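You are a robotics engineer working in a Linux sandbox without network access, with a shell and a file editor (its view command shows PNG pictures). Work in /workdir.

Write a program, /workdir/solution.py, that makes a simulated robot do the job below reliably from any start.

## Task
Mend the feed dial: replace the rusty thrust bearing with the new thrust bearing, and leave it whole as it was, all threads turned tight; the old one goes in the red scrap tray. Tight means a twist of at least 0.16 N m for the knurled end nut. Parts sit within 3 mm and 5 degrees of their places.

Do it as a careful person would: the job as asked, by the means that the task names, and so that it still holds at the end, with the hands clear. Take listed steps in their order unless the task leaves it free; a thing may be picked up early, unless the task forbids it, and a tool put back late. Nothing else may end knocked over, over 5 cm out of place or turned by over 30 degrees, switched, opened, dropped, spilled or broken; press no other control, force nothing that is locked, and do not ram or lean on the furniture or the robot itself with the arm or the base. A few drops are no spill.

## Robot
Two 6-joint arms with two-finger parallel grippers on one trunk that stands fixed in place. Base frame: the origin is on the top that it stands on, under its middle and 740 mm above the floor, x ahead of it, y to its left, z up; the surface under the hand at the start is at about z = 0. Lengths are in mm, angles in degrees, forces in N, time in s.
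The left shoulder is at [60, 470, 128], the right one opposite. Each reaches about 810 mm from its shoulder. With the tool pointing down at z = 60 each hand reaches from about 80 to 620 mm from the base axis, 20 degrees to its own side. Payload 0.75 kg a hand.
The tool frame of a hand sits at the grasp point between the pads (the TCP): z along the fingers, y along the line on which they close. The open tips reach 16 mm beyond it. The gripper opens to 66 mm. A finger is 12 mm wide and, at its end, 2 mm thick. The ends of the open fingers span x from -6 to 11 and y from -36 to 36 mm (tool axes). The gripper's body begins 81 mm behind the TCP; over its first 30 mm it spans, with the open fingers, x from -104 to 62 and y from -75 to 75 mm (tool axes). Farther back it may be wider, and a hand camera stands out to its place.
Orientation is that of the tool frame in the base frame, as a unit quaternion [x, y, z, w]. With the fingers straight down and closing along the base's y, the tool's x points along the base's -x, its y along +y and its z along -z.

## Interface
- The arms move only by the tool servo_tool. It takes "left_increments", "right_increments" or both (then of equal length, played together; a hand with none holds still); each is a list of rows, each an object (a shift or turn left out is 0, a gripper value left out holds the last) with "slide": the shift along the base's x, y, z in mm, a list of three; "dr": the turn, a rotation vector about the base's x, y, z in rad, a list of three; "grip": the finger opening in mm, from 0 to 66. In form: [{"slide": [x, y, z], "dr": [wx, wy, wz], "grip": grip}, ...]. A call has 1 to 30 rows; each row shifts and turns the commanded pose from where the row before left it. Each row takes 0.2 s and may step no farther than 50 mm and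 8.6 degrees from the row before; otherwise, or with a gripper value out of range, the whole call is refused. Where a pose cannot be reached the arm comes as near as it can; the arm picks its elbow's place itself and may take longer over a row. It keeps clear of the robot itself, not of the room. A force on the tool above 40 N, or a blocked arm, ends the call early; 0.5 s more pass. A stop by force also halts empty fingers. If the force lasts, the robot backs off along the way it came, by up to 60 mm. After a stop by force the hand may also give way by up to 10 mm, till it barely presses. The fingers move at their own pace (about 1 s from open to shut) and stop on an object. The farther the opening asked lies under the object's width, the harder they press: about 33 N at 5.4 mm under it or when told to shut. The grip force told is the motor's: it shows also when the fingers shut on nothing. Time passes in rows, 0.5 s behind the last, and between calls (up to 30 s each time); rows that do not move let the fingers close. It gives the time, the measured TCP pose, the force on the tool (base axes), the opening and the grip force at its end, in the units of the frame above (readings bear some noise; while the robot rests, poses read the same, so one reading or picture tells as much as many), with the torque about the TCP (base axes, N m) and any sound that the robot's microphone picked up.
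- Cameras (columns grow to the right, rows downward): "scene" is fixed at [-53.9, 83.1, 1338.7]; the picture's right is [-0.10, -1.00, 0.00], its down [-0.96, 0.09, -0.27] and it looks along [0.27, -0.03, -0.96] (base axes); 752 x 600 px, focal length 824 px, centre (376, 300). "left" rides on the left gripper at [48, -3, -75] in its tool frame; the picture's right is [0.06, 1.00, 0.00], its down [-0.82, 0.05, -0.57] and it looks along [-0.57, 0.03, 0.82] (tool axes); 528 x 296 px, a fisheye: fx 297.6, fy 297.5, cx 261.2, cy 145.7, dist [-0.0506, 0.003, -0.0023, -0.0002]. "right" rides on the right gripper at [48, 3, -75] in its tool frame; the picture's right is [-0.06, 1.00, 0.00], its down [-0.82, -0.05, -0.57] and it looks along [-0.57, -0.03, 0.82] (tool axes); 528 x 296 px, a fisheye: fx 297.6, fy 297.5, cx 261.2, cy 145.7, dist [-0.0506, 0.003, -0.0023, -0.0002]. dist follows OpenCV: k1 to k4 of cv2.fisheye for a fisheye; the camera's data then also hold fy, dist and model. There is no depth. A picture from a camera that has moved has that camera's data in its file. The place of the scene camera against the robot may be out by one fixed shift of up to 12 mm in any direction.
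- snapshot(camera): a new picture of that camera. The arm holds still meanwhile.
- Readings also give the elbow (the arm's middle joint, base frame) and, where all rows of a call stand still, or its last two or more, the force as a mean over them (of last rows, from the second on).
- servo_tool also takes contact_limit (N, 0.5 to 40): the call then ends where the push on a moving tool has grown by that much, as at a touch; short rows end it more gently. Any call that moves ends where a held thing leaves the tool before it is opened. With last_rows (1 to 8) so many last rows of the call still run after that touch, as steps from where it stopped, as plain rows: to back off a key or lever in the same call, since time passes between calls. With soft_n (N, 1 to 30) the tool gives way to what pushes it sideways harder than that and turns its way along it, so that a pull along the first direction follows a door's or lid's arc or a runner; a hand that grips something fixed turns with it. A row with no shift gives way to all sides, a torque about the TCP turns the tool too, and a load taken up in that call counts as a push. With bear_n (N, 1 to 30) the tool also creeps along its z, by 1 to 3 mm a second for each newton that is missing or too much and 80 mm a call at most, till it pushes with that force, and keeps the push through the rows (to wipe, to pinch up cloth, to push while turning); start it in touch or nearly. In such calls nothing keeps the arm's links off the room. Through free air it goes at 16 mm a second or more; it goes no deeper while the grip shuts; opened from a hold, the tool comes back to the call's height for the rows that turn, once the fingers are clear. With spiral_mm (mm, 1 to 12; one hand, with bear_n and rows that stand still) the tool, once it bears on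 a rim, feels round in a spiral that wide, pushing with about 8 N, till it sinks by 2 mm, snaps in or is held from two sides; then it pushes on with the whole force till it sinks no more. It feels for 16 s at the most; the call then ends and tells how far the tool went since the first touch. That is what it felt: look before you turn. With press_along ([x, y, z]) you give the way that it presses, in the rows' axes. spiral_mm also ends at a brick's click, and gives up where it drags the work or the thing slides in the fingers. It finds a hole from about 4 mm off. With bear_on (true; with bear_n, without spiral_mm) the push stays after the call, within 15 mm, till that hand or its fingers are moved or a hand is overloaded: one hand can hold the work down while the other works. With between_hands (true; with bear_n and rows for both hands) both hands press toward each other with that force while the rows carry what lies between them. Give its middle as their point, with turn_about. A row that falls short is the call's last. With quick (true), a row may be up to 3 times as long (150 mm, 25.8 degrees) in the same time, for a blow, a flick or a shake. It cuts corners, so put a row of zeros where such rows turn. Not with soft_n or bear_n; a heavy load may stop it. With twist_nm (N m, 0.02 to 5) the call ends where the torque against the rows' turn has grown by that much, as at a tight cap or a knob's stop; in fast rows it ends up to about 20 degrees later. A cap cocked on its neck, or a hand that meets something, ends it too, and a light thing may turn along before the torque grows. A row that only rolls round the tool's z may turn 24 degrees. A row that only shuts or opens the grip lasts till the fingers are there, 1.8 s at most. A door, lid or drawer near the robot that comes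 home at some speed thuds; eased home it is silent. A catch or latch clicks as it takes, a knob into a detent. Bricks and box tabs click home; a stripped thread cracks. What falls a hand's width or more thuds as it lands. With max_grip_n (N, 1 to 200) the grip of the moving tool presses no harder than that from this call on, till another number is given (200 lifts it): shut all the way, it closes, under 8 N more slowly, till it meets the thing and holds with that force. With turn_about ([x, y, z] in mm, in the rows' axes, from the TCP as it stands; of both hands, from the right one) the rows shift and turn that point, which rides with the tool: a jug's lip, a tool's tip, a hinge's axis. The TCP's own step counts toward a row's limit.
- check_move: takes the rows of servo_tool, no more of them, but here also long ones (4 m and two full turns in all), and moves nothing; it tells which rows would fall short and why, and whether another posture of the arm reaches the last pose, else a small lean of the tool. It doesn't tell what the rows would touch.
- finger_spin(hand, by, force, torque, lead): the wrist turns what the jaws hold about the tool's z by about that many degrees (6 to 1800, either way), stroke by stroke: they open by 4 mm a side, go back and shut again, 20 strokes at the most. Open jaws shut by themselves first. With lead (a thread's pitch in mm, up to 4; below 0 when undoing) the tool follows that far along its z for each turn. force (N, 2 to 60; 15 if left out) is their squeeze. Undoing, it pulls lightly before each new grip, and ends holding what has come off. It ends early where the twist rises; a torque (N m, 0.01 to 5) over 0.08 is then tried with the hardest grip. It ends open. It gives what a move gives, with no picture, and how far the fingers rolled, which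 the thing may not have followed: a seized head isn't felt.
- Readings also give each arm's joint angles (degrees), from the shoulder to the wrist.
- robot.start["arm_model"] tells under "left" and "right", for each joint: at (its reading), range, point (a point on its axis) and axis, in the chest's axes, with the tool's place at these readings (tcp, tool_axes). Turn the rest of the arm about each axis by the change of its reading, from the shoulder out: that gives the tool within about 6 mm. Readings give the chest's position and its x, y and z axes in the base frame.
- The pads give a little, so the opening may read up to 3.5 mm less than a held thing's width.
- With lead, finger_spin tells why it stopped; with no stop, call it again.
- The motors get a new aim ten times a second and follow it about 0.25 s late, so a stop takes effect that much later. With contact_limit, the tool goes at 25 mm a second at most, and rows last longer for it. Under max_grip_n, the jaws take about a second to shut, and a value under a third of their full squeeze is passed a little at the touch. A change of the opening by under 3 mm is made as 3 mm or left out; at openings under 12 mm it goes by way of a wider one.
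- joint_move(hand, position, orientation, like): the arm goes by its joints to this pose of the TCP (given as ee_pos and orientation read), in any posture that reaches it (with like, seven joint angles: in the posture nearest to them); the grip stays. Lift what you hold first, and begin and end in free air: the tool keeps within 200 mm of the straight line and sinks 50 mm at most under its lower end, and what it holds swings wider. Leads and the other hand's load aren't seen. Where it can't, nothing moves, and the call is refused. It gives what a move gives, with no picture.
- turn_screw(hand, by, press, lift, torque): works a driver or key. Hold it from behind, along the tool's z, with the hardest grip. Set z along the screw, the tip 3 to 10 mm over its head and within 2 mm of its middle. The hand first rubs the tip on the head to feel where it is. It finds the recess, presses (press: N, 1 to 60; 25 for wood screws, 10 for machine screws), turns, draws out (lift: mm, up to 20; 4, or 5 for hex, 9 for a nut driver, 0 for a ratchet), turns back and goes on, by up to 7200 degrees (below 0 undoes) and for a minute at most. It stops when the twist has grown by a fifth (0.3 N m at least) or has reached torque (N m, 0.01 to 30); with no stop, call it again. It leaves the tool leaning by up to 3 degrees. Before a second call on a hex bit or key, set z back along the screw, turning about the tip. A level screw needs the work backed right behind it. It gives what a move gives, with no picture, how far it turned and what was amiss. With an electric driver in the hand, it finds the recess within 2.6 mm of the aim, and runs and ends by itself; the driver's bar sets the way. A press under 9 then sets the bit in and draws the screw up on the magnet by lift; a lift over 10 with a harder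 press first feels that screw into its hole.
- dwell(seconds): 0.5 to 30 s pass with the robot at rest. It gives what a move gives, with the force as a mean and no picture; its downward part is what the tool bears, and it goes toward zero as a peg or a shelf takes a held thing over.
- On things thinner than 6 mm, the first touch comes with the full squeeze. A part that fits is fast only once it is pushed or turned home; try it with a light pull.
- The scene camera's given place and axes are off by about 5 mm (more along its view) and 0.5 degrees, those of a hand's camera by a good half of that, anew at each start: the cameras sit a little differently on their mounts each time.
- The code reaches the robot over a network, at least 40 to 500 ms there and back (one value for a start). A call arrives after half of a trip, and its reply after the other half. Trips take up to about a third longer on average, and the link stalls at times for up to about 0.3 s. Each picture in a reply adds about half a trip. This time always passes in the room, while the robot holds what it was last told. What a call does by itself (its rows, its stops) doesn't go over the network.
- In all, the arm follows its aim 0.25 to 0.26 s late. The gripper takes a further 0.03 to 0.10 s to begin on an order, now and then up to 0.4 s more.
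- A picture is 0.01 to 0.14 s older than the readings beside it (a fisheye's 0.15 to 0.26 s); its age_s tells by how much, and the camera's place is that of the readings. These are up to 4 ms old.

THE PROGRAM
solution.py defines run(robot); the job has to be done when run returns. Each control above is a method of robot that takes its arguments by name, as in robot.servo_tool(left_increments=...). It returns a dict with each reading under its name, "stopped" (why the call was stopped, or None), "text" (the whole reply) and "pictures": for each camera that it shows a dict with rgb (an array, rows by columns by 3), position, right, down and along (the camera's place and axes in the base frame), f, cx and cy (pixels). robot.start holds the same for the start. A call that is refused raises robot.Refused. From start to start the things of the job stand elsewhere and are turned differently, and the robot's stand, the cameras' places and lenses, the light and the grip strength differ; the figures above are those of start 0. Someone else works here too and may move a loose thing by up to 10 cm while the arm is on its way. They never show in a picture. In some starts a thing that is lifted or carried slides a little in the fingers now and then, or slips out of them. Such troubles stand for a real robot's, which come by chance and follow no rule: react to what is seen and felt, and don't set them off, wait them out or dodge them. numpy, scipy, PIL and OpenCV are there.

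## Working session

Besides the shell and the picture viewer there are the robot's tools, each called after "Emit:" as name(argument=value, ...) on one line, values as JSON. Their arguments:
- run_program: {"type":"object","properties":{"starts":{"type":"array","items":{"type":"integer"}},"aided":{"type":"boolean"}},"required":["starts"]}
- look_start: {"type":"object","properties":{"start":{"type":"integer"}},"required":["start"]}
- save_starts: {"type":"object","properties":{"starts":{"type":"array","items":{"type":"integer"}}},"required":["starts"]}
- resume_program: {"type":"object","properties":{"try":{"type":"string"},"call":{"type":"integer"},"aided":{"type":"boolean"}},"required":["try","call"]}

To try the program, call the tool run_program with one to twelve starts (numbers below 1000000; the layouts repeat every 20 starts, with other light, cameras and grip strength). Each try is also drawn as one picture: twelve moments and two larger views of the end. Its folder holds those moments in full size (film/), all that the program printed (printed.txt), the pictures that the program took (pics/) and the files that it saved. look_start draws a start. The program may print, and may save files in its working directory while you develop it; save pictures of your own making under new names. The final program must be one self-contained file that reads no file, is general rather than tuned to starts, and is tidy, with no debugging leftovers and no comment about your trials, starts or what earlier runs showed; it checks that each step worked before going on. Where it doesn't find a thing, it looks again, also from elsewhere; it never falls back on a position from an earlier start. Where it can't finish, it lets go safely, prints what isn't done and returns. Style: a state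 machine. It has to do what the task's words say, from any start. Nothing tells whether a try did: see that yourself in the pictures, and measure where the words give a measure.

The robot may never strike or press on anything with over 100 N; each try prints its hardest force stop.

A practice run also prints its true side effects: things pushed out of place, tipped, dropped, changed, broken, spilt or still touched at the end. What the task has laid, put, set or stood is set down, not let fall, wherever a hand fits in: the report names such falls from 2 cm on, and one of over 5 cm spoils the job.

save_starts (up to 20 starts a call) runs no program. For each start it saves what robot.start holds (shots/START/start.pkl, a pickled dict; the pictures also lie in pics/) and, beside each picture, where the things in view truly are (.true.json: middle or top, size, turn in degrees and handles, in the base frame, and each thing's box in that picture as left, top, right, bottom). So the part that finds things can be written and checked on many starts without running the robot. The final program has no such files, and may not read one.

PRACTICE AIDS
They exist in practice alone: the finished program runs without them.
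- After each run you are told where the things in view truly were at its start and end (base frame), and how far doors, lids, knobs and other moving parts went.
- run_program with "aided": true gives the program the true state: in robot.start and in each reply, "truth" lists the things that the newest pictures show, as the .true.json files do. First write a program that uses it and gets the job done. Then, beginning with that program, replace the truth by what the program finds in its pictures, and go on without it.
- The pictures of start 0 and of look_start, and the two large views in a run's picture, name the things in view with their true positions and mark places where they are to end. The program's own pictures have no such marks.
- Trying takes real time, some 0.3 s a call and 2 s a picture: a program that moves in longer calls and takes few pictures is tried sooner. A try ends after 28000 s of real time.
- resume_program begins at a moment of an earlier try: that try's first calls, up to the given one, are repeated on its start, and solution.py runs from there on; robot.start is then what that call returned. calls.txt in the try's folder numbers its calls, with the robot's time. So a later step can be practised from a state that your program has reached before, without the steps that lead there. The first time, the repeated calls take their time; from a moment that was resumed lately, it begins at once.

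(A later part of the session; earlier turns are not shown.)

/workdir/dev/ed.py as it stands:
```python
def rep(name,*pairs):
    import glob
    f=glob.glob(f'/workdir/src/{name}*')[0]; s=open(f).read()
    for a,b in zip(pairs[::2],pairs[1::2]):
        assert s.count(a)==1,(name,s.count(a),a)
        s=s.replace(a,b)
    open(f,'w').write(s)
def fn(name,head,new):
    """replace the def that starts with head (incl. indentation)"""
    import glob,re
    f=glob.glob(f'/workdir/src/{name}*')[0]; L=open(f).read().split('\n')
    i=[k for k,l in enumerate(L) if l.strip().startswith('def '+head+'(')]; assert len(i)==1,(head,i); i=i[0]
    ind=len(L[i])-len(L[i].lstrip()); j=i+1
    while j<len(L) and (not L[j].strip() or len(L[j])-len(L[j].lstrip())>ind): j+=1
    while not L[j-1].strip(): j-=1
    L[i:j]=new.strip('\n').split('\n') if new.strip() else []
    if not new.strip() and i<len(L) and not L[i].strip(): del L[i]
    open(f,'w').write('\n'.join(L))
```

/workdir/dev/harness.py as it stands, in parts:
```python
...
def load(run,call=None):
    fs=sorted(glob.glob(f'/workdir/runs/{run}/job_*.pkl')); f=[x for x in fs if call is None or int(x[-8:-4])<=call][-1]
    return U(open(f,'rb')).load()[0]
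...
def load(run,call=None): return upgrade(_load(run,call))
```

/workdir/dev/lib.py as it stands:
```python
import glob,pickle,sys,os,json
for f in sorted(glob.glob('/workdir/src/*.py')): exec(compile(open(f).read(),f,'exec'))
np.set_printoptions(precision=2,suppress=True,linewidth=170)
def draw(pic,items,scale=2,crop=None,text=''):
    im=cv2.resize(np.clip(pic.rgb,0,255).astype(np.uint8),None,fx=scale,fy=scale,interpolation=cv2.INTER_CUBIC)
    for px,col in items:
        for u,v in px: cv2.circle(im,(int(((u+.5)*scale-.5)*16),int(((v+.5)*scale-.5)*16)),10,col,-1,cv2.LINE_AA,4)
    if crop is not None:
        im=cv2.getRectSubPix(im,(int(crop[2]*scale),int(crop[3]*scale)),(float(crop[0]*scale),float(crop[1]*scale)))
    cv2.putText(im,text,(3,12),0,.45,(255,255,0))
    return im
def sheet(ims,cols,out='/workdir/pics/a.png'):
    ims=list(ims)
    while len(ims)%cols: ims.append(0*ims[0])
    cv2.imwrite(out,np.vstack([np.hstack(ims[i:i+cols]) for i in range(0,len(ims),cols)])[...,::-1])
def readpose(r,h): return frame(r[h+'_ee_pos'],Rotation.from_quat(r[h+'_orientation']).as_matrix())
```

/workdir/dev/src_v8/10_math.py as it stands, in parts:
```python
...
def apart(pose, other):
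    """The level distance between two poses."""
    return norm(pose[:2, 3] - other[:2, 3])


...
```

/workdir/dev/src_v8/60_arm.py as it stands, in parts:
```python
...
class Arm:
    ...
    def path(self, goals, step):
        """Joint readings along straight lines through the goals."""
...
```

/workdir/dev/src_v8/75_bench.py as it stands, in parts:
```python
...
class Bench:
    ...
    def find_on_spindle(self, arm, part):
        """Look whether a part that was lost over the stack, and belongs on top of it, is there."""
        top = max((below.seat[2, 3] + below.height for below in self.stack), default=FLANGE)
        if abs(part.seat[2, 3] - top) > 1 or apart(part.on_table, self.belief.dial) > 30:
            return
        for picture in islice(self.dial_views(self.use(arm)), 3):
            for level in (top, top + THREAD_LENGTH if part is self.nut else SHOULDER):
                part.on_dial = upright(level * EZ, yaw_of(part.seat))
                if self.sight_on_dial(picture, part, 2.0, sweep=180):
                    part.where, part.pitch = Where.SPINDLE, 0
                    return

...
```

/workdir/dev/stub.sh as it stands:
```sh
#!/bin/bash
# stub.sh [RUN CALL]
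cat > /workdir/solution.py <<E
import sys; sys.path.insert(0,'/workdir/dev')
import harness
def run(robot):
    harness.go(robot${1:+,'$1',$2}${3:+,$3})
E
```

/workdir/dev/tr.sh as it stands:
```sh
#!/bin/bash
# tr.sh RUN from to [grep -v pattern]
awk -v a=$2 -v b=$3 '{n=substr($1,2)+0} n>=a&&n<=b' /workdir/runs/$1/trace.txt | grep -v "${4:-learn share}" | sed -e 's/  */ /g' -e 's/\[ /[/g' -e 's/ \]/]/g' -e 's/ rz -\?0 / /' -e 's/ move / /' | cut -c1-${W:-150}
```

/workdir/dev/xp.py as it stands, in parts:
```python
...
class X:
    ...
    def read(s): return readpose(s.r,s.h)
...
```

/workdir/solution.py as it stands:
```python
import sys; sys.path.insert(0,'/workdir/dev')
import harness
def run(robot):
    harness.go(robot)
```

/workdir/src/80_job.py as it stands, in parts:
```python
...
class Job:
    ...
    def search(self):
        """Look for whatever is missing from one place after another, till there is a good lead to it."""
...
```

Emit:
run_program(starts=[313,317,320,325,300,301,303,306,308,124,129,107], aided=true)

```text
start 313: the program ran to its end; ended at 970 s after 636 calls; force stops 0; side effects: none; picture: runs/040_start313/film.png
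truly, at the start (base frame, mm): new thrust bearing middle [222.0, -217.0, 6.0], turned -21.0 degrees; graduated drum middle [320.0, -180.0, 93.0], turned -90.0 degrees; black lock ring middle [320.0, -180.0, 110.0], turned -90.0 degrees; ball crank middle [320.0, -186.0, 143.0], turned -90.0 degrees; knurled end nut middle [320.0, -180.0, 144.0], turned -90.0 degrees; rusty thrust bearing middle [320.0, -180.0, 76.0], turned -90.0 degrees; red scrap tray top [325.0, -39.0, 4.0], turned 15.0 degrees; yellow center drill middle [261.0, 409.0, 30.0], turned -90.0 degrees; bronze reducing sleeve middle [388.0, 409.0, 30.0], turned -90.0 degrees; green countersink middle [259.0, 353.0, 30.0], turned -90.0 degrees; bronze reducing sleeve middle [388.0, 353.0, 30.0], turned -90.0 degrees; red bar stop middle [259.0, 297.0, 30.0], turned -90.0 degrees; tooling board middle [305.0, 325.0, 15.0], turned -90.0 degrees; bronze reducing sleeve middle [388.0, 297.0, 30.0], turned -90.0 degrees; blue twist drill middle [250.0, 241.0, 30.0], turned -90.0 degrees; bronze reducing sleeve middle [388.0, 241.0, 30.0], turned -90.0 degrees
truly, at the end (base frame, mm): new thrust bearing middle [320.0, -180.0, 76.0], turned -142.0 degrees; graduated drum middle [320.0, -180.0, 93.0], turned -91.0 degrees; black lock ring middle [320.0, -180.0, 110.0], turned -90.0 degrees; ball crank middle [320.0, -186.0, 143.0], turned -90.0 degrees; knurled end nut middle [320.0, -180.0, 144.0], turned -9.0 degrees; rusty thrust bearing middle [325.0, -39.0, 10.0], turned -30.0 degrees; red scrap tray top [325.0, -39.0, 4.0], turned 15.0 degrees; yellow center drill middle [261.0, 409.0, 30.0], turned -90.0 degrees; green countersink middle [259.0, 353.0, 30.0], turned -90.0 degrees; red bar stop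 middle [259.0, 297.0, 30.0], turned -90.0 degrees; bronze reducing sleeve middle [388.0, 409.0, 30.0], turned -90.0 degrees; bronze reducing sleeve middle [388.0, 353.0, 30.0], turned -90.0 degrees; tooling board middle [305.0, 325.0, 15.0], turned -90.0 degrees; blue twist drill middle [250.0, 241.0, 30.0], turned -90.0 degrees; bronze reducing sleeve middle [388.0, 297.0, 30.0], turned -90.0 degrees; bronze reducing sleeve middle [388.0, 241.0, 30.0], turned -90.0 degrees
The feed dial has its new bearing, the nut is tight, and the old bearing is in the tray.
calls 636 clock 969.5 cpu 70

start 317: the program ran to its end; ended at 965 s after 672 calls; force stops 0; side effects: none; picture: runs/040_start317/film.png
truly, at the start (base frame, mm): new thrust bearing middle [463.0, -43.0, 6.0], turned -151.0 degrees; graduated drum middle [370.0, -130.0, 93.0], turned -90.0 degrees; black lock ring middle [370.0, -130.0, 110.0], turned -90.0 degrees; ball crank middle [370.0, -136.0, 143.0], turned -90.0 degrees; knurled end nut middle [370.0, -130.0, 144.0], turned -90.0 degrees; rusty thrust bearing middle [370.0, -130.0, 76.0], turned -90.0 degrees; red scrap tray top [442.0, 112.0, 4.0], turned 68.0 degrees; yellow center drill middle [310.0, 459.0, 30.0], turned -90.0 degrees; green countersink middle [309.0, 403.0, 30.0], turned -90.0 degrees; red bar stop middle [309.0, 347.0, 30.0], turned -90.0 degrees; bronze reducing sleeve middle [438.0, 459.0, 30.0], turned -90.0 degrees; bronze reducing sleeve middle [438.0, 403.0, 30.0], turned -90.0 degrees; tooling board middle [355.0, 375.0, 15.0], turned -90.0 degrees; bronze reducing sleeve middle [438.0, 347.0, 30.0], turned -90.0 degrees; blue twist drill middle [300.0, 291.0, 30.0], turned -90.0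 degrees; bronze reducing sleeve middle [438.0, 291.0, 30.0], turned -90.0 degrees
truly, at the end (base frame, mm): new thrust bearing middle [370.0, -130.0, 76.0], turned 180.0 degrees; graduated drum middle [370.0, -130.0, 93.0], turned -90.0 degrees; black lock ring middle [370.0, -130.0, 110.0], turned -90.0 degrees; ball crank middle [370.0, -136.0, 143.0], turned -90.0 degrees; knurled end nut middle [370.0, -130.0, 144.0], turned 2.0 degrees; rusty thrust bearing middle [443.0, 114.0, 10.0], turned -15.0 degrees; red scrap tray top [442.0, 112.0, 4.0], turned 68.0 degrees; green countersink middle [309.0, 403.0, 30.0], turned -90.0 degrees; yellow center drill middle [310.0, 459.0, 30.0], turned -90.0 degrees; red bar stop middle [309.0, 347.0, 30.0], turned -90.0 degrees; blue twist drill middle [300.0, 291.0, 30.0], turned -90.0 degrees; tooling board middle [355.0, 375.0, 15.0], turned -90.0 degrees; bronze reducing sleeve middle [438.0, 403.0, 30.0], turned -90.0 degrees; bronze reducing sleeve middle [438.0, 459.0, 30.0], turned -90.0 degrees; bronze reducing sleeve middle [438.0, 347.0, 30.0], turned -90.0 degrees; bronze reducing sleeve middle [438.0, 291.0, 30.0], turned -90.0 degrees
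The feed dial has its new bearing, the nut is tight, and the old bearing is in the tray.
calls 672 clock 964.6 cpu 72

start 320: the program ran to its end; ended at 1100 s after 698 calls; force stops 0; side effects: none; picture: runs/040_start320/film.png
truly, at the start (base frame, mm): new thrust bearing middle [262.0, -99.0, 6.0], turned 177.0 degrees; graduated drum middle [370.0, -30.0, 93.0], turned -90.0 degrees; black lock ring middle [370.0, -30.0, 110.0], turned -90.0 degrees; ball crank middle [370.0, -36.0, 143.0], turned -90.0 degrees; knurled end nut middle [370.0, -30.0, 144.0], turned -90.0 degrees; red scrap tray top [402.0, 232.0, 4.0], turned 7.0 degrees; red scrap tray middle [402.0, 232.0, 13.0], turned -173.0 degrees; feed dial leaflet middle [568.0, -98.0, 133.0], turned -103.0 degrees; blue twist drill middle [300.0, 391.0, 30.0], turned -90.0 degrees; bronze reducing sleeve middle [438.0, 391.0, 30.0], turned -90.0 degrees
truly, at the end (base frame, mm): new thrust bearing middle [370.0, -30.0, 76.0], turned 147.0 degrees; graduated drum middle [370.0, -30.0, 93.0], turned -90.0 degrees; black lock ring middle [370.0, -30.0, 110.0], turned -90.0 degrees; ball crank middle [370.0, -36.0, 143.0], turned -90.0 degrees; knurled end nut middle [370.0, -30.0, 144.0], turned 10.0 degrees; rusty thrust bearing middle [402.0, 232.0, 10.0], turned -105.0 degrees; red scrap tray top [402.0, 232.0, 4.0], turned 7.0 degrees; red bar stop middle [309.0, 447.0, 30.0], turned -90.0 degrees; blue twist drill middle [300.0, 391.0, 30.0], turned -90.0 degrees; green countersink middle [309.0, 503.0, 30.0], turned -90.0 degrees; yellow center drill middle [310.0, 559.0, 30.0], turned -90.0 degrees; tooling board middle [355.0, 475.0, 15.0], turned -90.0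 degrees; bronze reducing sleeve middle [438.0, 447.0, 30.0], turned -90.0 degrees; bronze reducing sleeve middle [438.0, 391.0, 30.0], turned -90.0 degrees; bronze reducing sleeve middle [438.0, 503.0, 30.0], turned -90.0 degrees; bronze reducing sleeve middle [438.0, 559.0, 30.0], turned -90.0 degrees
The feed dial has its new bearing, the nut is tight, and the old bearing is in the tray.
calls 698 clock 1099.9 cpu 76

start 325: the program ran to its end; ended at 955 s after 656 calls; force stops 0; side effects: none; picture: runs/040_start325/film.png
truly, at the start (base frame, mm): new thrust bearing middle [238.0, -106.0, 6.0], turned -114.0 degrees; graduated drum middle [320.0, -180.0, 93.0], turned -90.0 degrees; black lock ring middle [320.0, -180.0, 110.0], turned -90.0 degrees; ball crank middle [320.0, -186.0, 143.0], turned -90.0 degrees; knurled end nut middle [320.0, -180.0, 144.0], turned -90.0 degrees; red scrap tray top [324.0, 84.0, 4.0], turned 78.0 degrees; yellow center drill middle [260.0, 409.0, 30.0], turned -90.0 degrees; bronze reducing sleeve middle [388.0, 409.0, 30.0], turned -90.0 degrees; green countersink middle [259.0, 353.0, 30.0], turned -90.0 degrees; bronze reducing sleeve middle [388.0, 353.0, 30.0], turned -90.0 degrees; red bar stop middle [259.0, 297.0, 30.0], turned -90.0 degrees; tooling board middle [305.0, 325.0, 15.0], turned -90.0 degrees; bronze reducing sleeve middle [388.0, 297.0, 30.0], turned -90.0 degrees; blue twist drill middle [250.0, 241.0, 30.0], turned -90.0 degrees; bronze reducing sleeve middle [388.0, 241.0, 30.0], turned -90.0 degrees; feed dial leaflet middle [617.0, -222.0, 133.0], turned -90.0 degrees
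truly, at the end (base frame, mm): new thrust bearing middle [320.0, -180.0, 76.0], turned 155.0 degrees; graduated drum middle [320.0, -180.0, 93.0], turned -90.0 degrees; black lock ring middle [320.0, -180.0, 110.0], turned -91.0 degrees; ball crank middle [320.0, -186.0, 143.0], turned -91.0 degrees; knurled end nut middle [320.0, -180.0, 144.0], turned 2.0 degrees; rusty thrust bearing middle [328.0, 83.0, 10.0], turned -20.0 degrees; red scrap tray top [325.0, 86.0, 4.0], turned 78.0 degrees; yellow center drill middle [260.0, 409.0, 30.0], turned -90.0 degrees; green countersink middle [259.0, 353.0, 30.0], turned -90.0 degrees; red bar stop middle [259.0, 297.0, 30.0], turned -90.0 degrees; bronze reducing sleeve middle [388.0, 409.0, 30.0], turned -90.0 degrees; bronze reducing sleeve middle [388.0, 353.0, 30.0], turned -90.0 degrees; tooling board middle [305.0, 325.0, 15.0], turned -90.0 degrees; blue twist drill middle [250.0, 241.0, 30.0], turned -90.0 degrees; bronze reducing sleeve middle [388.0, 297.0, 30.0], turned -90.0 degrees; bronze reducing sleeve middle [388.0, 241.0, 30.0], turned -90.0 degrees
The feed dial has its new bearing, the nut is tight, and the old bearing is in the tray.
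calls 656 clock 954.6 cpu 79

start 300: the program ran to its end; ended at 1026 s after 746 calls; force stops 0; side effects: none; picture: runs/040_start300/film.png
truly, at the start (base frame, mm): new thrust bearing middle [262.0, -99.0, 6.0], turned 177.0 degrees; graduated drum middle [370.0, -30.0, 93.0], turned -90.0 degrees; black lock ring middle [370.0, -30.0, 110.0], turned -90.0 degrees; ball crank middle [370.0, -36.0, 143.0], turned -90.0 degrees; knurled end nut middle [370.0, -30.0, 144.0], turned -90.0 degrees; red scrap tray top [402.0, 232.0, 4.0], turned 7.0 degrees; red scrap tray middle [402.0, 232.0, 13.0], turned -173.0 degrees; feed dial leaflet middle [568.0, -98.0, 133.0], turned -103.0 degrees; blue twist drill middle [300.0, 391.0, 30.0], turned -90.0 degrees; bronze reducing sleeve middle [438.0, 391.0, 30.0], turned -90.0 degrees
truly, at the end (base frame, mm): graduated drum middle [370.0, -30.0, 93.0], turned -90.0 degrees; black lock ring middle [370.0, -30.0, 110.0], turned -77.0 degrees; ball crank middle [370.0, -36.0, 143.0], turned -89.0 degrees; knurled end nut middle [370.0, -30.0, 144.0], turned 113.0 degrees; rusty thrust bearing middle [400.0, 231.0, 10.0], turned -94.0 degrees; red scrap tray top [402.0, 232.0, 4.0], turned 7.0 degrees; red bar stop middle [309.0, 447.0, 30.0], turned -90.0 degrees; blue twist drill middle [300.0, 391.0, 30.0], turned -90.0 degrees; green countersink middle [309.0, 503.0, 30.0], turned -90.0 degrees; yellow center drill middle [311.0, 559.0, 30.0], turned -90.0 degrees; tooling board middle [355.0, 475.0, 15.0], turned -90.0 degrees; bronze reducing sleeve middle [438.0, 447.0, 30.0], turned -90.0 degrees; bronze reducing sleeve middle [438.0, 391.0, 30.0], turned -90.0 degrees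; bronze reducing sleeve middle [438.0, 503.0, 30.0], turned -90.0 degrees; bronze reducing sleeve middle [438.0, 559.0, 30.0], turned -90.0 degrees; red scrap tray middle [402.0, 232.0, 13.0], turned -173.0 degrees
The feed dial has its new bearing, the nut is tight, and the old bearing is in the tray.
calls 746 clock 1025.8 cpu 80

start 301: the program ran to its end; ended at 1204 s after 762 calls; force stops 0; side effects: none; picture: runs/040_start301/film.png
truly, at the start (base frame, mm): new thrust bearing middle [191.0, -11.0, 6.0], turned 87.0 degrees; graduated drum middle [370.0, -30.0, 93.0], turned -90.0 degrees; black lock ring middle [370.0, -30.0, 110.0], turned -90.0 degrees; ball crank middle [370.0, -36.0, 143.0], turned -90.0 degrees; knurled end nut middle [370.0, -30.0, 144.0], turned -90.0 degrees; rusty thrust bearing middle [370.0, -30.0, 76.0], turned -90.0 degrees; red scrap tray top [359.0, 223.0, 4.0], turned 84.0 degrees; red scrap tray middle [359.0, 223.0, 13.0], turned -96.0 degrees; feed dial leaflet middle [588.0, -138.0, 133.0], turned -93.0 degrees; blue twist drill middle [300.0, 391.0, 30.0], turned -90.0 degrees; bronze reducing sleeve middle [438.0, 391.0, 30.0], turned -90.0 degrees; red bar stop middle [309.0, 447.0, 30.0], turned -90.0 degrees
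truly, at the end (base frame, mm): graduated drum middle [370.0, -30.0, 93.0], turned -90.0 degrees; ball crank middle [370.0, -36.0, 143.0], turned -90.0 degrees; knurled end nut middle [370.0, -30.0, 144.0], turned 10.0 degrees; rusty thrust bearing middle [357.0, 224.0, 10.0], turned -45.0 degrees; red scrap tray top [359.0, 223.0, 4.0], turned 84.0 degrees; red bar stop middle [309.0, 447.0, 30.0], turned -90.0 degrees; blue twist drill middle [300.0, 391.0, 30.0], turned -90.0 degrees; green countersink middle [309.0, 503.0, 30.0], turned -90.0 degrees; yellow center drill middle [311.0, 559.0, 30.0], turned -90.0 degrees; tooling board middle [355.0, 475.0, 15.0], turned -90.0 degrees; bronze reducing sleeve middle [438.0, 447.0, 30.0], turned -90.0 degrees; bronze reducing sleeve middle [438.0, 391.0, 30.0], turned -90.0 degrees; bronze reducing sleeve middle [438.0, 503.0, 30.0], turned -90.0 degrees; red scrap tray middle [359.0, 223.0, 13.0], turned -96.0 degrees
PUT_ON: the new bearing has slipped out of the fingers
PUT_ON: the crank has slipped out of the fingers
The feed dial has its new bearing, the nut is tight, and the old bearing is in the tray.
calls 762 clock 1203.9 cpu 163

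start 303: the program ran to its end; ended at 1126 s after 740 calls; force stops 0; side effects: none; picture: runs/040_start303/film.png
truly, at the start (base frame, mm): new thrust bearing middle [378.0, -164.0, 6.0], turned -58.0 degrees; graduated drum middle [370.0, -30.0, 93.0], turned -90.0 degrees; black lock ring middle [370.0, -30.0, 110.0], turned -90.0 degrees; ball crank middle [370.0, -36.0, 143.0], turned -90.0 degrees; knurled end nut middle [370.0, -30.0, 144.0], turned -90.0 degrees; red scrap tray top [340.0, 164.0, 4.0], turned 71.0 degrees; red scrap tray middle [340.0, 164.0, 13.0], turned -109.0 degrees; feed dial leaflet middle [608.0, -132.0, 133.0], turned -88.0 degrees; blue twist drill middle [300.0, 391.0, 30.0], turned -90.0 degrees
truly, at the end (base frame, mm): graduated drum middle [370.0, -30.0, 93.0], turned -90.0 degrees; black lock ring middle [370.0, -30.0, 110.0], turned -92.0 degrees; ball crank middle [370.0, -36.0, 143.0], turned -88.0 degrees; knurled end nut middle [370.0, -30.0, 144.0], turned 10.0 degrees; rusty thrust bearing middle [342.0, 165.0, 10.0], turned -45.0 degrees; red scrap tray top [340.0, 164.0, 4.0], turned 71.0 degrees; red bar stop middle [309.0, 447.0, 30.0], turned -90.0 degrees; blue twist drill middle [300.0, 391.0, 30.0], turned -90.0 degrees; green countersink middle [309.0, 503.0, 30.0], turned -90.0 degrees; tooling board middle [355.0, 475.0, 15.0], turned -90.0 degrees; bronze reducing sleeve middle [438.0, 447.0, 30.0], turned -90.0 degrees; bronze reducing sleeve middle [438.0, 391.0, 30.0], turned -90.0 degrees; bronze reducing sleeve middle [438.0, 503.0, 30.0], turned -90.0 degrees; bronze reducing sleeve middle [438.0, 559.0, 30.0], turned -90.0 degrees; red scrap tray middle [340.0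, 164.0, 13.0], turned -109.0 degrees
The feed dial has its new bearing, the nut is tight, and the old bearing is in the tray.
calls 740 clock 1125.6 cpu 77

start 306: the program ran to its end; ended at 2198 s after 670 calls; force stops 0; side effects: none; picture: runs/040_start306/film.png
truly, at the start (base frame, mm): new thrust bearing middle [375.0, 41.0, 6.0], turned 158.0 degrees; graduated drum middle [370.0, -80.0, 93.0], turned -90.0 degrees; black lock ring middle [370.0, -80.0, 110.0], turned -90.0 degrees; ball crank middle [370.0, -86.0, 143.0], turned -90.0 degrees; knurled end nut middle [370.0, -80.0, 144.0], turned -90.0 degrees; red scrap tray top [214.0, 96.0, 4.0], turned -159.0 degrees; red scrap tray middle [214.0, 96.0, 13.0], turned 21.0 degrees; blue twist drill middle [300.0, 341.0, 30.0], turned -90.0 degrees; bronze reducing sleeve middle [438.0, 341.0, 30.0], turned -90.0 degrees; red bar stop middle [309.0, 397.0, 30.0], turned -90.0 degrees; feed dial leaflet middle [626.0, -190.0, 133.0], turned -100.0 degrees
truly, at the end (base frame, mm): new thrust bearing middle [375.0, 41.0, 6.0], turned 158.0 degrees; graduated drum middle [370.0, -80.0, 93.0], turned -90.0 degrees; black lock ring middle [370.0, -80.0, 110.0], turned -88.0 degrees; ball crank middle [372.0, -86.0, 143.0], turned -65.0 degrees; knurled end nut middle [276.0, -173.0, 9.0], turned 75.0 degrees; red scrap tray top [214.0, 96.0, 4.0], turned -159.0 degrees; green countersink middle [309.0, 453.0, 30.0], turned -90.0 degrees; red bar stop middle [309.0, 397.0, 30.0], turned -90.0 degrees; yellow center drill middle [311.0, 509.0, 30.0], turned -90.0 degrees; blue twist drill middle [300.0, 341.0, 30.0], turned -90.0 degrees; tooling board middle [355.0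, 425.0, 15.0], turned -90.0 degrees; bronze reducing sleeve middle [438.0, 453.0, 30.0], turned -90.0 degrees; bronze reducing sleeve middle [438.0, 397.0, 30.0], turned -90.0 degrees; bronze reducing sleeve middle [438.0, 509.0, 30.0], turned -90.0 degrees; bronze reducing sleeve middle [438.0, 341.0, 30.0], turned -90.0 degrees
PARK: the crank has slipped out of the fingers
IDENTIFY: the crank is not seen from close by
IDENTIFY: the crank is not seen from close by
IDENTIFY: the crank is not seen from close by
IDENTIFY: the crank is not seen from close by
IDENTIFY: the crank is not seen from close by
IDENTIFY: the crank is not seen from close by
IDENTIFY: the crank is not seen from close by
IDENTIFY: the crank is not seen from close by
IDENTIFY: the crank is not seen from close by
IDENTIFY: the crank is not seen from close by
Not done: the new bearing is not on the spindle; the crank is not on the spindle; the end nut is not on the spindle; the rusty bearing is not in the tray; the nut is not known to be tight
calls 670 clock 2198.1 cpu 1281

start 308: the program ran to its end; ended at 1234 s after 783 calls; force stops 0; side effects: none; picture: runs/040_start308/film.png
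truly, at the start (base frame, mm): new thrust bearing middle [171.0, 119.0, 6.0], turned -171.0 degrees; graduated drum middle [320.0, -80.0, 93.0], turned -90.0 degrees; black lock ring middle [320.0, -80.0, 110.0], turned -90.0 degrees; ball crank middle [320.0, -86.0, 143.0], turned -90.0 degrees; knurled end nut middle [320.0, -80.0, 144.0], turned -90.0 degrees; rusty thrust bearing middle [320.0, -80.0, 76.0], turned -90.0 degrees; red scrap tray top [303.0, 117.0, 4.0], turned 80.0 degrees; red scrap tray middle [303.0, 117.0, 13.0], turned -100.0 degrees; feed dial leaflet middle [536.0, -88.0, 133.0], turned -93.0 degrees; blue twist drill middle [250.0, 341.0, 30.0], turned -90.0 degrees; bronze reducing sleeve middle [388.0, 341.0, 30.0], turned -90.0 degrees; red bar stop middle [259.0, 397.0, 30.0], turned -90.0 degrees; bronze reducing sleeve middle [388.0, 397.0, 30.0], turned -90.0 degrees
truly, at the end (base frame, mm): new thrust bearing middle [320.0, -80.0, 76.0], turned 173.0 degrees; graduated drum middle [320.0, -80.0, 93.0], turned -90.0 degrees; black lock ring middle [320.0, -80.0, 110.0], turned -85.0 degrees; ball crank middle [320.0, -86.0, 143.0], turned -90.0 degrees; knurled end nut middle [320.0, -80.0, 144.0], turned -138.0 degrees; rusty thrust bearing middle [305.0, 115.0, 10.0], turned 0.0 degrees; red scrap tray top [303.0, 117.0, 4.0], turned 80.0 degrees; green countersink middle [259.0, 453.0, 30.0], turned -90.0 degrees; red bar stop middle [259.0, 397.0, 30.0], turned -90.0 degrees; yellow center drill middle [261.0, 509.0, 30.0], turned -90.0 degrees; blue twist drill middle [250.0, 341.0, 30.0], turned -90.0 degrees; tooling board middle [305.0, 425.0, 15.0], turned -90.0 degrees; bronze reducing sleeve middle [388.0, 453.0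, 30.0], turned -90.0 degrees; bronze reducing sleeve middle [388.0, 397.0, 30.0], turned -90.0 degrees; bronze reducing sleeve middle [388.0, 509.0, 30.0], turned -90.0 degrees; bronze reducing sleeve middle [388.0, 341.0, 30.0], turned -90.0 degrees
The feed dial has its new bearing, the nut is tight, and the old bearing is in the tray.
calls 783 clock 1234.3 cpu 85

start 124: the program ran to its end; ended at 940 s after 649 calls; force stops 0; side effects: none; picture: runs/040_start124/film.png
truly, at the start (base frame, mm): new thrust bearing middle [109.0, 45.0, 6.0], turned 63.0 degrees; graduated drum middle [320.0, -80.0, 93.0], turned -90.0 degrees; black lock ring middle [320.0, -80.0, 110.0], turned -90.0 degrees; ball crank middle [320.0, -86.0, 143.0], turned -90.0 degrees; knurled end nut middle [320.0, -80.0, 144.0], turned -90.0 degrees; red scrap tray top [341.0, 100.0, 4.0], turned 80.0 degrees; red scrap tray middle [341.0, 100.0, 13.0], turned -100.0 degrees; blue twist drill middle [250.0, 341.0, 30.0], turned -90.0 degrees; feed dial leaflet middle [598.0, -126.0, 133.0], turned -89.0 degrees; bronze reducing sleeve middle [388.0, 341.0, 30.0], turned -90.0 degrees; red bar stop middle [259.0, 397.0, 30.0], turned -90.0 degrees; bronze reducing sleeve middle [388.0, 397.0, 30.0], turned -90.0 degrees
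truly, at the end (base frame, mm): graduated drum middle [320.0, -80.0, 93.0], turned -88.0 degrees; black lock ring middle [320.0, -80.0, 110.0], turned -88.0 degrees; ball crank middle [320.0, -86.0, 143.0], turned -90.0 degrees; knurled end nut middle [320.0, -80.0, 144.0], turned 9.0 degrees; rusty thrust bearing middle [337.0, 101.0, 10.0], turned 0.0 degrees; red scrap tray top [341.0, 100.0, 4.0], turned 80.0 degrees; green countersink middle [259.0, 453.0, 30.0], turned -90.0 degrees; red bar stop middle [259.0, 397.0, 30.0], turned -90.0 degrees; blue twist drill middle [250.0, 341.0, 30.0], turned -90.0 degrees; tooling board middle [305.0, 425.0, 15.0], turned -90.0 degrees; bronze reducing sleeve middle [388.0, 453.0, 30.0], turned -90.0 degrees; bronze reducing sleeve middle [388.0, 397.0, 30.0], turned -90.0 degrees; bronze reducing sleeve middle [388.0, 341.0, 30.0], turned -90.0 degrees
The feed dial has its new bearing, the nut is tight, and the old bearing is in the tray.
calls 649 clock 940.0 cpu 70

start 129: the program ran to its end; ended at 1332 s after 632 calls; force stops 0; side effects: dial nut on the floor; picture: runs/040_start129/film.png
truly, at the start (base frame, mm): new thrust bearing middle [298.0, -83.0, 6.0], turned 66.0 degrees; graduated drum middle [370.0, -30.0, 93.0], turned -90.0 degrees; black lock ring middle [370.0, -30.0, 110.0], turned -90.0 degrees; ball crank middle [370.0, -36.0, 143.0], turned -90.0 degrees; knurled end nut middle [370.0, -30.0, 144.0], turned -90.0 degrees; red scrap tray top [149.0, 41.0, 4.0], turned -122.0 degrees; red scrap tray middle [149.0, 41.0, 13.0], turned 58.0 degrees; feed dial leaflet middle [582.0, -9.0, 133.0], turned -78.0 degrees; blue twist drill middle [300.0, 391.0,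 30.0], turned -90.0 degrees; bronze reducing sleeve middle [438.0, 391.0, 30.0], turned -90.0 degrees
truly, at the end (base frame, mm): new thrust bearing middle [298.0, -83.0, 6.0], turned 66.0 degrees; graduated drum middle [370.0, -30.0, 93.0], turned -90.0 degrees; black lock ring middle [370.0, -30.0, 110.0], turned -90.0 degrees; ball crank middle [370.0, -36.0, 143.0], turned -90.0 degrees; rusty thrust bearing middle [370.0, -30.0, 76.0], turned -90.0 degrees; red scrap tray top [149.0, 41.0, 4.0], turned -122.0 degrees; red bar stop middle [309.0, 447.0, 30.0], turned -90.0 degrees; blue twist drill middle [300.0, 391.0, 30.0], turned -90.0 degrees; green countersink middle [309.0, 503.0, 30.0], turned -90.0 degrees; yellow center drill middle [311.0, 559.0, 30.0], turned -90.0 degrees; tooling board middle [355.0, 475.0, 15.0], turned -90.0 degrees; bronze reducing sleeve middle [438.0, 391.0, 30.0], turned -90.0 degrees
PARK: the end nut has slipped out of the fingers
IDENTIFY: the end nut is not seen from close by
IDENTIFY: the end nut is not seen from close by
IDENTIFY: the end nut is not seen from close by
IDENTIFY: the end nut is not seen from close by
IDENTIFY: the end nut is not seen from close by
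IDENTIFY: the end nut is not seen from close by
IDENTIFY: the end nut is not seen from close by
IDENTIFY: the end nut is not seen from close by
IDENTIFY: the end nut is not seen from close by
IDENTIFY: the end nut is not seen from close by
Not done: the new bearing is not on the spindle; the end nut is not on the spindle; the rusty bearing is not in the tray; the nut is not known to be tight
calls 632 clock 1332.5 cpu 451

start 107: the program ran to its end; ended at 935 s after 686 calls; force stops 0; side effects: none; picture: runs/040_start107/film.png
truly, at the start (base frame, mm): new thrust bearing middle [175.0, -136.0, 6.0], turned 64.0 degrees; graduated drum middle [320.0, -80.0, 93.0], turned -90.0 degrees; black lock ring middle [320.0, -80.0, 110.0], turned -90.0 degrees; ball crank middle [320.0, -86.0, 143.0], turned -90.0 degrees; knurled end nut middle [320.0, -80.0, 144.0], turned -90.0 degrees; rusty thrust bearing middle [320.0, -80.0, 76.0], turned -90.0 degrees; red scrap tray top [297.0, 157.0, 4.0], turned 99.0 degrees; green countersink middle [259.0, 453.0, 30.0], turned -90.0 degrees; yellow center drill middle [260.0, 509.0, 30.0], turned -90.0 degrees; bronze reducing sleeve middle [388.0, 453.0, 30.0], turned -90.0 degrees; red bar stop middle [259.0, 397.0, 30.0], turned -90.0 degrees; bronze reducing sleeve middle [388.0, 509.0, 30.0], turned -90.0 degrees; bronze reducing sleeve middle [388.0, 397.0, 30.0], turned -90.0 degrees; tooling board middle [305.0, 425.0, 15.0], turned -90.0 degrees; blue twist drill middle [250.0, 341.0, 30.0], turned -90.0 degrees; bronze reducing sleeve middle [388.0, 341.0, 30.0], turned -90.0 degrees
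truly, at the end (base frame, mm): graduated drum middle [320.0, -80.0, 93.0], turned -89.0 degrees; black lock ring middle [320.0, -80.0, 110.0], turned -90.0 degrees; ball crank middle [320.0, -86.0, 143.0], turned -90.0 degrees; knurled end nut middle [320.0, -80.0, 144.0], turned -105.0 degrees; rusty thrust bearing middle [296.0, 157.0, 10.0], turned 2.0 degrees; red scrap tray top [297.0, 157.0, 4.0], turned 99.0 degrees; green countersink middle [259.0, 453.0, 30.0], turned -90.0 degrees; red bar stop middle [259.0, 397.0, 30.0], turned -90.0 degrees; yellow center drill middle [260.0, 509.0, 30.0], turned -90.0 degrees; blue twist drill middle [250.0, 341.0, 30.0], turned -90.0 degrees; tooling board middle [305.0, 425.0, 15.0], turned -90.0 degrees; bronze reducing sleeve middle [388.0, 453.0, 30.0], turned -90.0 degrees; bronze reducing sleeve middle [388.0, 397.0, 30.0], turned -90.0 degrees; bronze reducing sleeve middle [388.0, 509.0, 30.0], turned -90.0 degrees; bronze reducing sleeve middle [388.0, 341.0, 30.0], turned -90.0 degrees; red scrap tray middle [297.0, 157.0, 13.0], turned -81.0 degrees
The feed dial has its new bearing, the nut is tight, and the old bearing is in the tray.
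calls 686 clock 935.4 cpu 76
```

```bash
cd /workdir && cp dev/solution_039.py solution.py; for r in 040_start306 040_start129; do n=$(grep '!!!!' runs/$r/trace.txt | head -1 | sed 's/#\([0-9]*\).*/\1/'); echo "## $r $n"; W=190 dev/tr.sh $r $((n-6)) $((n+12)); done; grep -h turn_between runs/040*/trace.txt | cut -c1-70
```

```text
## 040_start306 174
#168 r settle 2 [1. 0.4 3.9] -> [374.7 -82.8 137.7] yaw 90 lean 0.3 F [-1.6, -0.9, -5.8] tw 0.01 w 45.3 
#169 r grip seize 1 [0 0 0] -> [377.2 -84.6 138.1] yaw 90 lean 0.1 F [3.3, 1.6, -0.1] tw -0.03 w 29.4 
#170 r creep 3 [-0.1 -0.1 12.] -> [377.4 -84.6 146.1] yaw 90 lean 0.2 F [1.3, -0.2, -9.3] tw -0.02 w 29.4 
#171 r creep 3 [-0.1 -0.1 12.] -> [376. -82.9 159.] yaw 90 lean 0.2 F [-2.0, -2.6, -9.6] tw -0.05 w 29.4 
#172 r creep 4 [0.9 -1.3 12.] -> [375.4 -83.6 169.6] yaw 90 lean 0.4 F [-1.4, -2.1, -9.3] tw 0.03 w 29.4 
#173 r creep 3 [2.1 -1.4 8.4] -> [379.2 -84.8 178.7] yaw 89 lean 0.3 F [-2.3, -3.0, -9.8] tw 0.03 w 29.4 
#173 ==== PARK crank t 269.9
#174 note stopped in row 4 (right hand): the held thing left the tool; the commanded pose is now the measured one ['stopped in row 4 (right hand): the held thing left the tool; the commanded
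#174 !!!! Setback('the crank has slipped out of the fingers')
#174 ==== RECOVER crank t 272.2
#174 ==== SEARCH crank t 272.2
#175 r travel 5 [-40.7 -61.7 86.1] rz -18 -> [338.7 -193.7 289.6] yaw 56 lean 0.3 F [-0.8, 1.5, -6.7] tw -0.05 w 0.0 
#176 r travel 1 [-0.9 -5.9 -2.] -> [338.8 -199.6 292.5] yaw 56 lean 0.3 F [10.9, 10.9, 7.3] tw 0.01 w 0.0 
#177 r grip look_from 1 [0 0 0] -> [338.7 -199.6 292.5] yaw 56 lean 0.3 F [2.0, 1.5, 1.8] tw -0.01 w 65.4 
#178 leads crank [(235, [421.0, 38.0]), (695, [725.0, 402.0])] ([368.0, -86.0, 143.0], -106.0, 0)
#179 r travel 10 [-110.3 -229.8 29.8] rz -16 -> [231. -435.7 329.4] yaw 40 lean 0.6 F [5.6, 0.2, 5.6] tw 0.02 w 65.4 
#180 r travel 1 [0.1 6. -9.3] -> [229.7 -432.3 318.3] yaw 40 lean 0.2 F [5.2, 0.5, 7.8] tw 0.04 w 65.4 
#181 leads crank [(134, [472.0, -5.0]), (202, [491.0, -40.0]), (259, [489.0, 34.0])] ([368.0, -86.0, 143.0], -106.0, 0)
#181 ==== IDENTIFY crank t 284.3
#182 l travel 15 [175.5 -354.7 -111.8] rz -21 -> [405.3 85.4 201.7] yaw -60 lean 0.4 F [-12.3, 14.2, -6.9] tw 0.02 w 66.0 
#183 l travel 7 [39.2 -45.9 -117.5] rz -1 -> [447.9 39.1 84.8] yaw -60 lean 0.3 F [-14.0, 16.8, -2.3] tw 0.02 w 66.0 
#184 close crank False TABLE pitch 0 [471.92 -5.31 0.] -7 ([368.0, -86.0, 143.0], -106.0, 0)
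#185 l travel 11 [-74.3 18.5 121.6] rz 41 -> [370.8 55.3 206.6] yaw -20 lean 1.2 F [-11.8, 17.4, -8.0] tw 0.06 w 66.0 
#186 l travel 5 [28.5 -34. -77.5] -> [399.1 23.1 129.1] yaw -19 lean 0.2 F [-11.0, 15.7, -2.5] tw -0.04 w 66.0 
## 040_start129 121
#115 r settle 2 [1.6 1.1 5.] -> [359.4 -27.6 164.1] yaw -94 lean 0.1 F [-11.4, -17.2, -5.9] tw 0.03 w 36.3 
#116 r settle 2 [-1. -3.2 9.9] -> [359.9 -28.9 163.9] yaw -94 lean 0.2 F [11.9, 18.1, 3.6] tw 0.01 w 36.3 
#117 r grip take_nut 1 [0 0 0] -> [359.6 -28.7 164.1] yaw -94 lean 0.3 F [13.0, 18.6, 4.5] tw -0.03 w 26.2 
#118 r roll turn_nut 3 [0 0 0] rz 30 -> [359.4 -28.7 164.3] yaw -65 lean 0.2 F [-8.9, -12.6, -23.1] tw 0.05 w 26.3 {'twist_nm': 0.22, 'bear_n': 3, 'press_along': [0, 0, 1]}
#119 r roll turn_nut 10 [0 0 0] rz 134 -> [359.7 -30.3 181.2] yaw 71 lean 2.2 F [-3.4, -2.9, -7.1] tw 0.02 w 26.3 {'twist_nm': 0.22, 'bear_n': 3, 'press_along': [0, 0, 1]}
#120 r grip seize 1 [0 0 0] -> [359.7 -30.3 181.3] yaw 71 lean 2.2 F [-2.7, -3.2, -6.3] tw 0.02 w 26.3 
#120 ==== PARK end nut t 190.8
#121 note stopped in row 5 (right hand): the held thing left the tool; the commanded pose is now the measured one ['heard: thud, thud', 'stopped in row 5 (right hand): the held thing left th
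#121 !!!! Setback('the end nut has slipped out of the fingers')
#121 ==== RECOVER end nut t 193.4
#121 ==== SEARCH end nut t 193.4
#122 note None ['heard: thud']
#122 r travel 6 [-31.2 -66.6 84.9] rz -31 -> [294.4 -160.2 290.8] yaw 65 lean 0.7 F [1.6, 1.7, -5.4] tw -0.05 w 0.0 
#123 r travel 1 [-2. -2.5 -3.3] -> [293.6 -163.2 291.3] yaw 64 lean 0.2 F [7.5, 10.2, 5.1] tw 0.01 w 0.0 
#124 r grip look_from 1 [0 0 0] -> [294. -163.6 291.4] yaw 64 lean 0.1 F [5.1, 6.3, 1.1] tw -0.03 w 65.9 
#125 leads end nut [(309, [117.0, 58.0])] ([553.0, -1871.0, -726.0], 9.0, 90)
#126 r travel 11 [-65.4 -275.1 31.4] rz -24 -> [230.1 -433.3 328.9] yaw 40 lean 1.2 F [5.4, 1.6, 4.0] tw 0.06 w 65.9 
#127 r travel 1 [5.9 4.5 -13.1] -> [230.6 -430.4 317.5] yaw 40 lean 1.0 F [-0.2, 0.0, 4.5] tw -0.03 w 65.9 
#128 leads end nut [] None
#129 r travel 10 [-82.6 249.9 4.1] rz -4 -> [149.9 -190.7 318.2] yaw 35 lean 0.4 F [-1.2, -6.9, -5.3] tw -0.05 w 65.9 
#130 r travel 1 [0.1 0.6 1.9] -> [149.9 -188.5 319.8] yaw 35 lean 0.2 F [-2.5, -6.7, -7.1] tw 0.05 w 65.9 
#131 leads end nut [(308, [110.0, 46.0])] None
#132 r travel 6 [17.9 -150.9 2.7] rz -25 -> [168.2 -331.8 323.7] yaw 10 lean 1.4 F [2.8, 4.5, 4.7] tw 0.06 w 65.9 
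#133 r travel 1 [4.8 5.5 -8.1] -> [170.8 -329.1 317.4] yaw 10 lean 0.8 F [-0.4, 1.2, 3.1] tw 0.02 w 65.9 
#434    turn_between 0.5 0.48 ([320.0, -80.0, 93.0], -89.0, 0)
#419    turn_between 0.0 0.73 ([320.0, -80.0, 93.0], -90.0, 0)
#439    turn_between 4.0 0.89 ([370.0, -30.0, 93.0], -86.0, 0)
#467    turn_between -0.5 0.87 ([370.0, -30.0, 93.0], -90.0, 0)
#484    turn_between -0.5 0.78 ([370.0, -30.0, 93.0], -90.0, 0)
#433    turn_between 10.0 0.78 ([370.0, -30.0, 93.0], -80.0, 0)
#462    turn_between 0.0 0.93 ([370.0, -30.0, 93.0], -90.0, 0)
#503    turn_between 5.5 0.74 ([320.0, -80.0, 93.0], -85.0, 0)
#536    turn_between 0.0 0.77 ([320.0, -80.0, 93.0], -90.0, 0)
#386    turn_between -0.5 0.91 ([320.0, -180.0, 93.0], -91.0, 0)
#431    turn_between 0.5 0.73 ([370.0, -130.0, 93.0], -90.0, 0)
#451    turn_between 0.0 0.72 ([370.0, -30.0, 93.0], -90.0, 0)
#414    turn_between -0.5 0.84 ([320.0, -180.0, 93.0], -90.0, 0)
```

```bash
cd /workdir && grep -h "slipped out" runs/0[23][0-9]_*/printed.txt runs/040*/printed.txt | sort | uniq -c | sort -k2; echo; ls -d runs/03[3-9]_* runs/040* | wc -l; W=200 dev/tr.sh 040_start306 174 174 | head -5;  python - <<'E'
import sys; sys.path.insert(0,'/workdir/dev')
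from harness import *
import re
for f in sorted(glob.glob('/workdir/runs/0[34]*/trace.txt')):
    run=f.split('/')[-2]; L=open(f).read().split('\n')
    for i,l in enumerate(L):
        m=re.search(r"#(\d+) !!!! Setback\('the (.*) has slipped out",l)
        if m:
            try:
                job=load(run,int(m.group(1))); p=[p for p in job.bench.parts if p.name==m.group(2)][0]
            except Exception as e: continue
            st=[x for x in L[:i] if '====' in x][-1].split()[2]
            t=next((re.search(r'\(\[[^\]]*\], [-\d.]+, \d+\)$',x).group(0) for x in L[i:i+80] if p.name in x and re.search(r'\(\[[^\]]*\], [-\d.]+, \d+\)$',x)),None)
            print(run,m.group(1),st,p.name,p.on_table[:3,3].round(),'off dial %.0f'%apart(p.on_table,job.bench.belief.dial),t)
E
```

```text
      7 PARK: the crank has slipped out of the fingers
      2 PARK: the end nut has slipped out of the fingers
      1 PARK: the rusty bearing has slipped out of the fingers
      1 PICK_UP: the drum has slipped out of the fingers
      2 PICK_UP: the end nut has slipped out of the fingers
      2 PICK_UP: the lock ring has slipped out of the fingers
      2 PULL_OFF: the crank has slipped out of the fingers
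      1 PULL_OFF: the drum has slipped out of the fingers
      4 PULL_OFF: the rusty bearing has slipped out of the fingers
      1 PUT_ON: the crank has slipped out of the fingers
      2 PUT_ON: the drum has slipped out of the fingers
      2 PUT_ON: the end nut has slipped out of the fingers
      2 PUT_ON: the new bearing has slipped out of the fingers
      2 SCRAP: the rusty bearing has slipped out of the fingers

54
#174 note stopped in row 4 (right hand): the held thing left the tool; the commanded pose is now the measured one ['stopped in row 4 (right hand): the held thing left the tool; the commanded pose is n
#174 !!!! Setback('the crank has slipped out of the fingers')
#174 ==== RECOVER crank t 272.2
#174 ==== SEARCH crank t 272.2
033_start129 368 PUT_ON drum [ 209. -182.  135.] off dial 212 ([214.0, -177.0, 11.0], -131.0, 0)
033_start135 153 PULL_OFF crank [323.  19. 141.] off dial 0 ([320.0, 14.0, 143.0], -88.0, 0)
035_start306 176 PARK crank [ 369. -264.   27.] off dial 179 ([353.0, -260.0, 27.0], -148.0, 0)
038_start313 250 PULL_OFF rusty bearing [ 326. -184.   81.] off dial 2 ([320.0, -180.0, 76.0], -90.0, 0)
038_start313 378 PUT_ON drum [ 443. -276.   35.] off dial 148 ([439.0, -278.0, 11.0], -61.0, 0)
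038_start313 504 PICK_UP lock ring [ 120. -175.   30.] off dial 207 ([115.0, -174.0, 6.0], -55.0, 0)
038_start313 540 PICK_UP lock ring [ 121. -177.   30.] off dial 206 ([117.0, -177.0, 6.0], -59.0, 0)
038_start313 661 PICK_UP end nut [ 199. -144.   28.] off dial 134 ([211.0, -149.0, 14.0], 64.0, 90)
040_start129 121 PARK end nut [ 323. -100.  189.] off dial 80 ([553.0, -1871.0, -726.0], 9.0, 90)
040_start301 360 PUT_ON new bearing [186.  -7. 182.] off dial 180 ([192.0, -9.0, 6.0], 89.0, 0)
040_start301 546 PUT_ON crank [ 362. -204.  140.] off dial 173 ([364.0, -204.0, 27.0], -137.0, 0)
040_start306 174 PARK crank [ 377. -142.  189.] off dial 56 ([368.0, -86.0, 143.0], -106.0, 0)
```

```bash
cd /workdir && python - <<'E'
import sys; sys.path.insert(0,'dev')
from ed import *
rep('75','''        """Look whether a part that was lost over the stack, and belongs on top of it, is there."""
''','''        """Look whether a lost part that belongs on top of the stack is there; if lost far off, not at once."""
''','''        if abs(part.seat[2, 3] - top) > 1 or apart(part.on_table, self.belief.dial) > 30:
''','''        if abs(part.seat[2, 3] - top) > 1 or apart(part.on_table, self.belief.dial) > 110 and not part.false_leads:
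''')
E
dev/stub.sh 040_start306 174 "stop=lambda j,s:s.name=='PULL_OFF' and j.part is j.bench.ring or harness.R.n>300"
```

```text
(no output)
```

Emit:
resume_program(try="040_start306", call=174, aided=true)

```text
start 306: the program ran to its end; ended at 338 s after 44 calls; force stops 0; side effects: none; picture: runs/041_start306/film.png
truly, at the start (base frame, mm): new thrust bearing middle [375.0, 41.0, 6.0], turned 158.0 degrees; graduated drum middle [370.0, -80.0, 93.0], turned -90.0 degrees; black lock ring middle [370.0, -80.0, 110.0], turned -90.0 degrees; ball crank middle [370.0, -86.0, 143.0], turned -90.0 degrees; knurled end nut middle [370.0, -80.0, 144.0], turned -90.0 degrees; red scrap tray top [214.0, 96.0, 4.0], turned -159.0 degrees; red scrap tray middle [214.0, 96.0, 13.0], turned 21.0 degrees; blue twist drill middle [300.0, 341.0, 30.0], turned -90.0 degrees; bronze reducing sleeve middle [438.0, 341.0, 30.0], turned -90.0 degrees; red bar stop middle [309.0, 397.0, 30.0], turned -90.0 degrees; feed dial leaflet middle [626.0, -190.0, 133.0], turned -100.0 degrees
truly, at the end (base frame, mm): new thrust bearing middle [375.0, 41.0, 6.0], turned 158.0 degrees; graduated drum middle [370.0, -80.0, 93.0], turned -90.0 degrees; black lock ring middle [370.0, -80.0, 110.0], turned -90.0 degrees; ball crank middle [358.0, -263.0, 27.0], turned -139.0 degrees; knurled end nut middle [276.0, -173.0, 9.0], turned 75.0 degrees; red scrap tray top [214.0, 96.0, 4.0], turned -159.0 degrees; feed dial leaflet middle [626.0, -190.0, 133.0], turned -100.0 degrees; green countersink middle [309.0, 453.0, 30.0], turned -90.0 degrees; red bar stop middle [309.0, 397.0, 30.0], turned -90.0 degrees; yellow center drill middle [311.0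, 509.0, 30.0], turned -90.0 degrees; blue twist drill middle [300.0, 341.0, 30.0], turned -90.0 degrees; tooling board middle [355.0, 425.0, 15.0], turned -90.0 degrees; bronze reducing sleeve middle [438.0, 453.0, 30.0], turned -90.0 degrees; bronze reducing sleeve middle [438.0, 397.0, 30.0], turned -90.0 degrees; bronze reducing sleeve middle [438.0, 509.0, 30.0], turned -90.0 degrees; bronze reducing sleeve middle [438.0, 341.0, 30.0], turned -90.0 degrees
calls 218 clock 338.4 cpu 17
```

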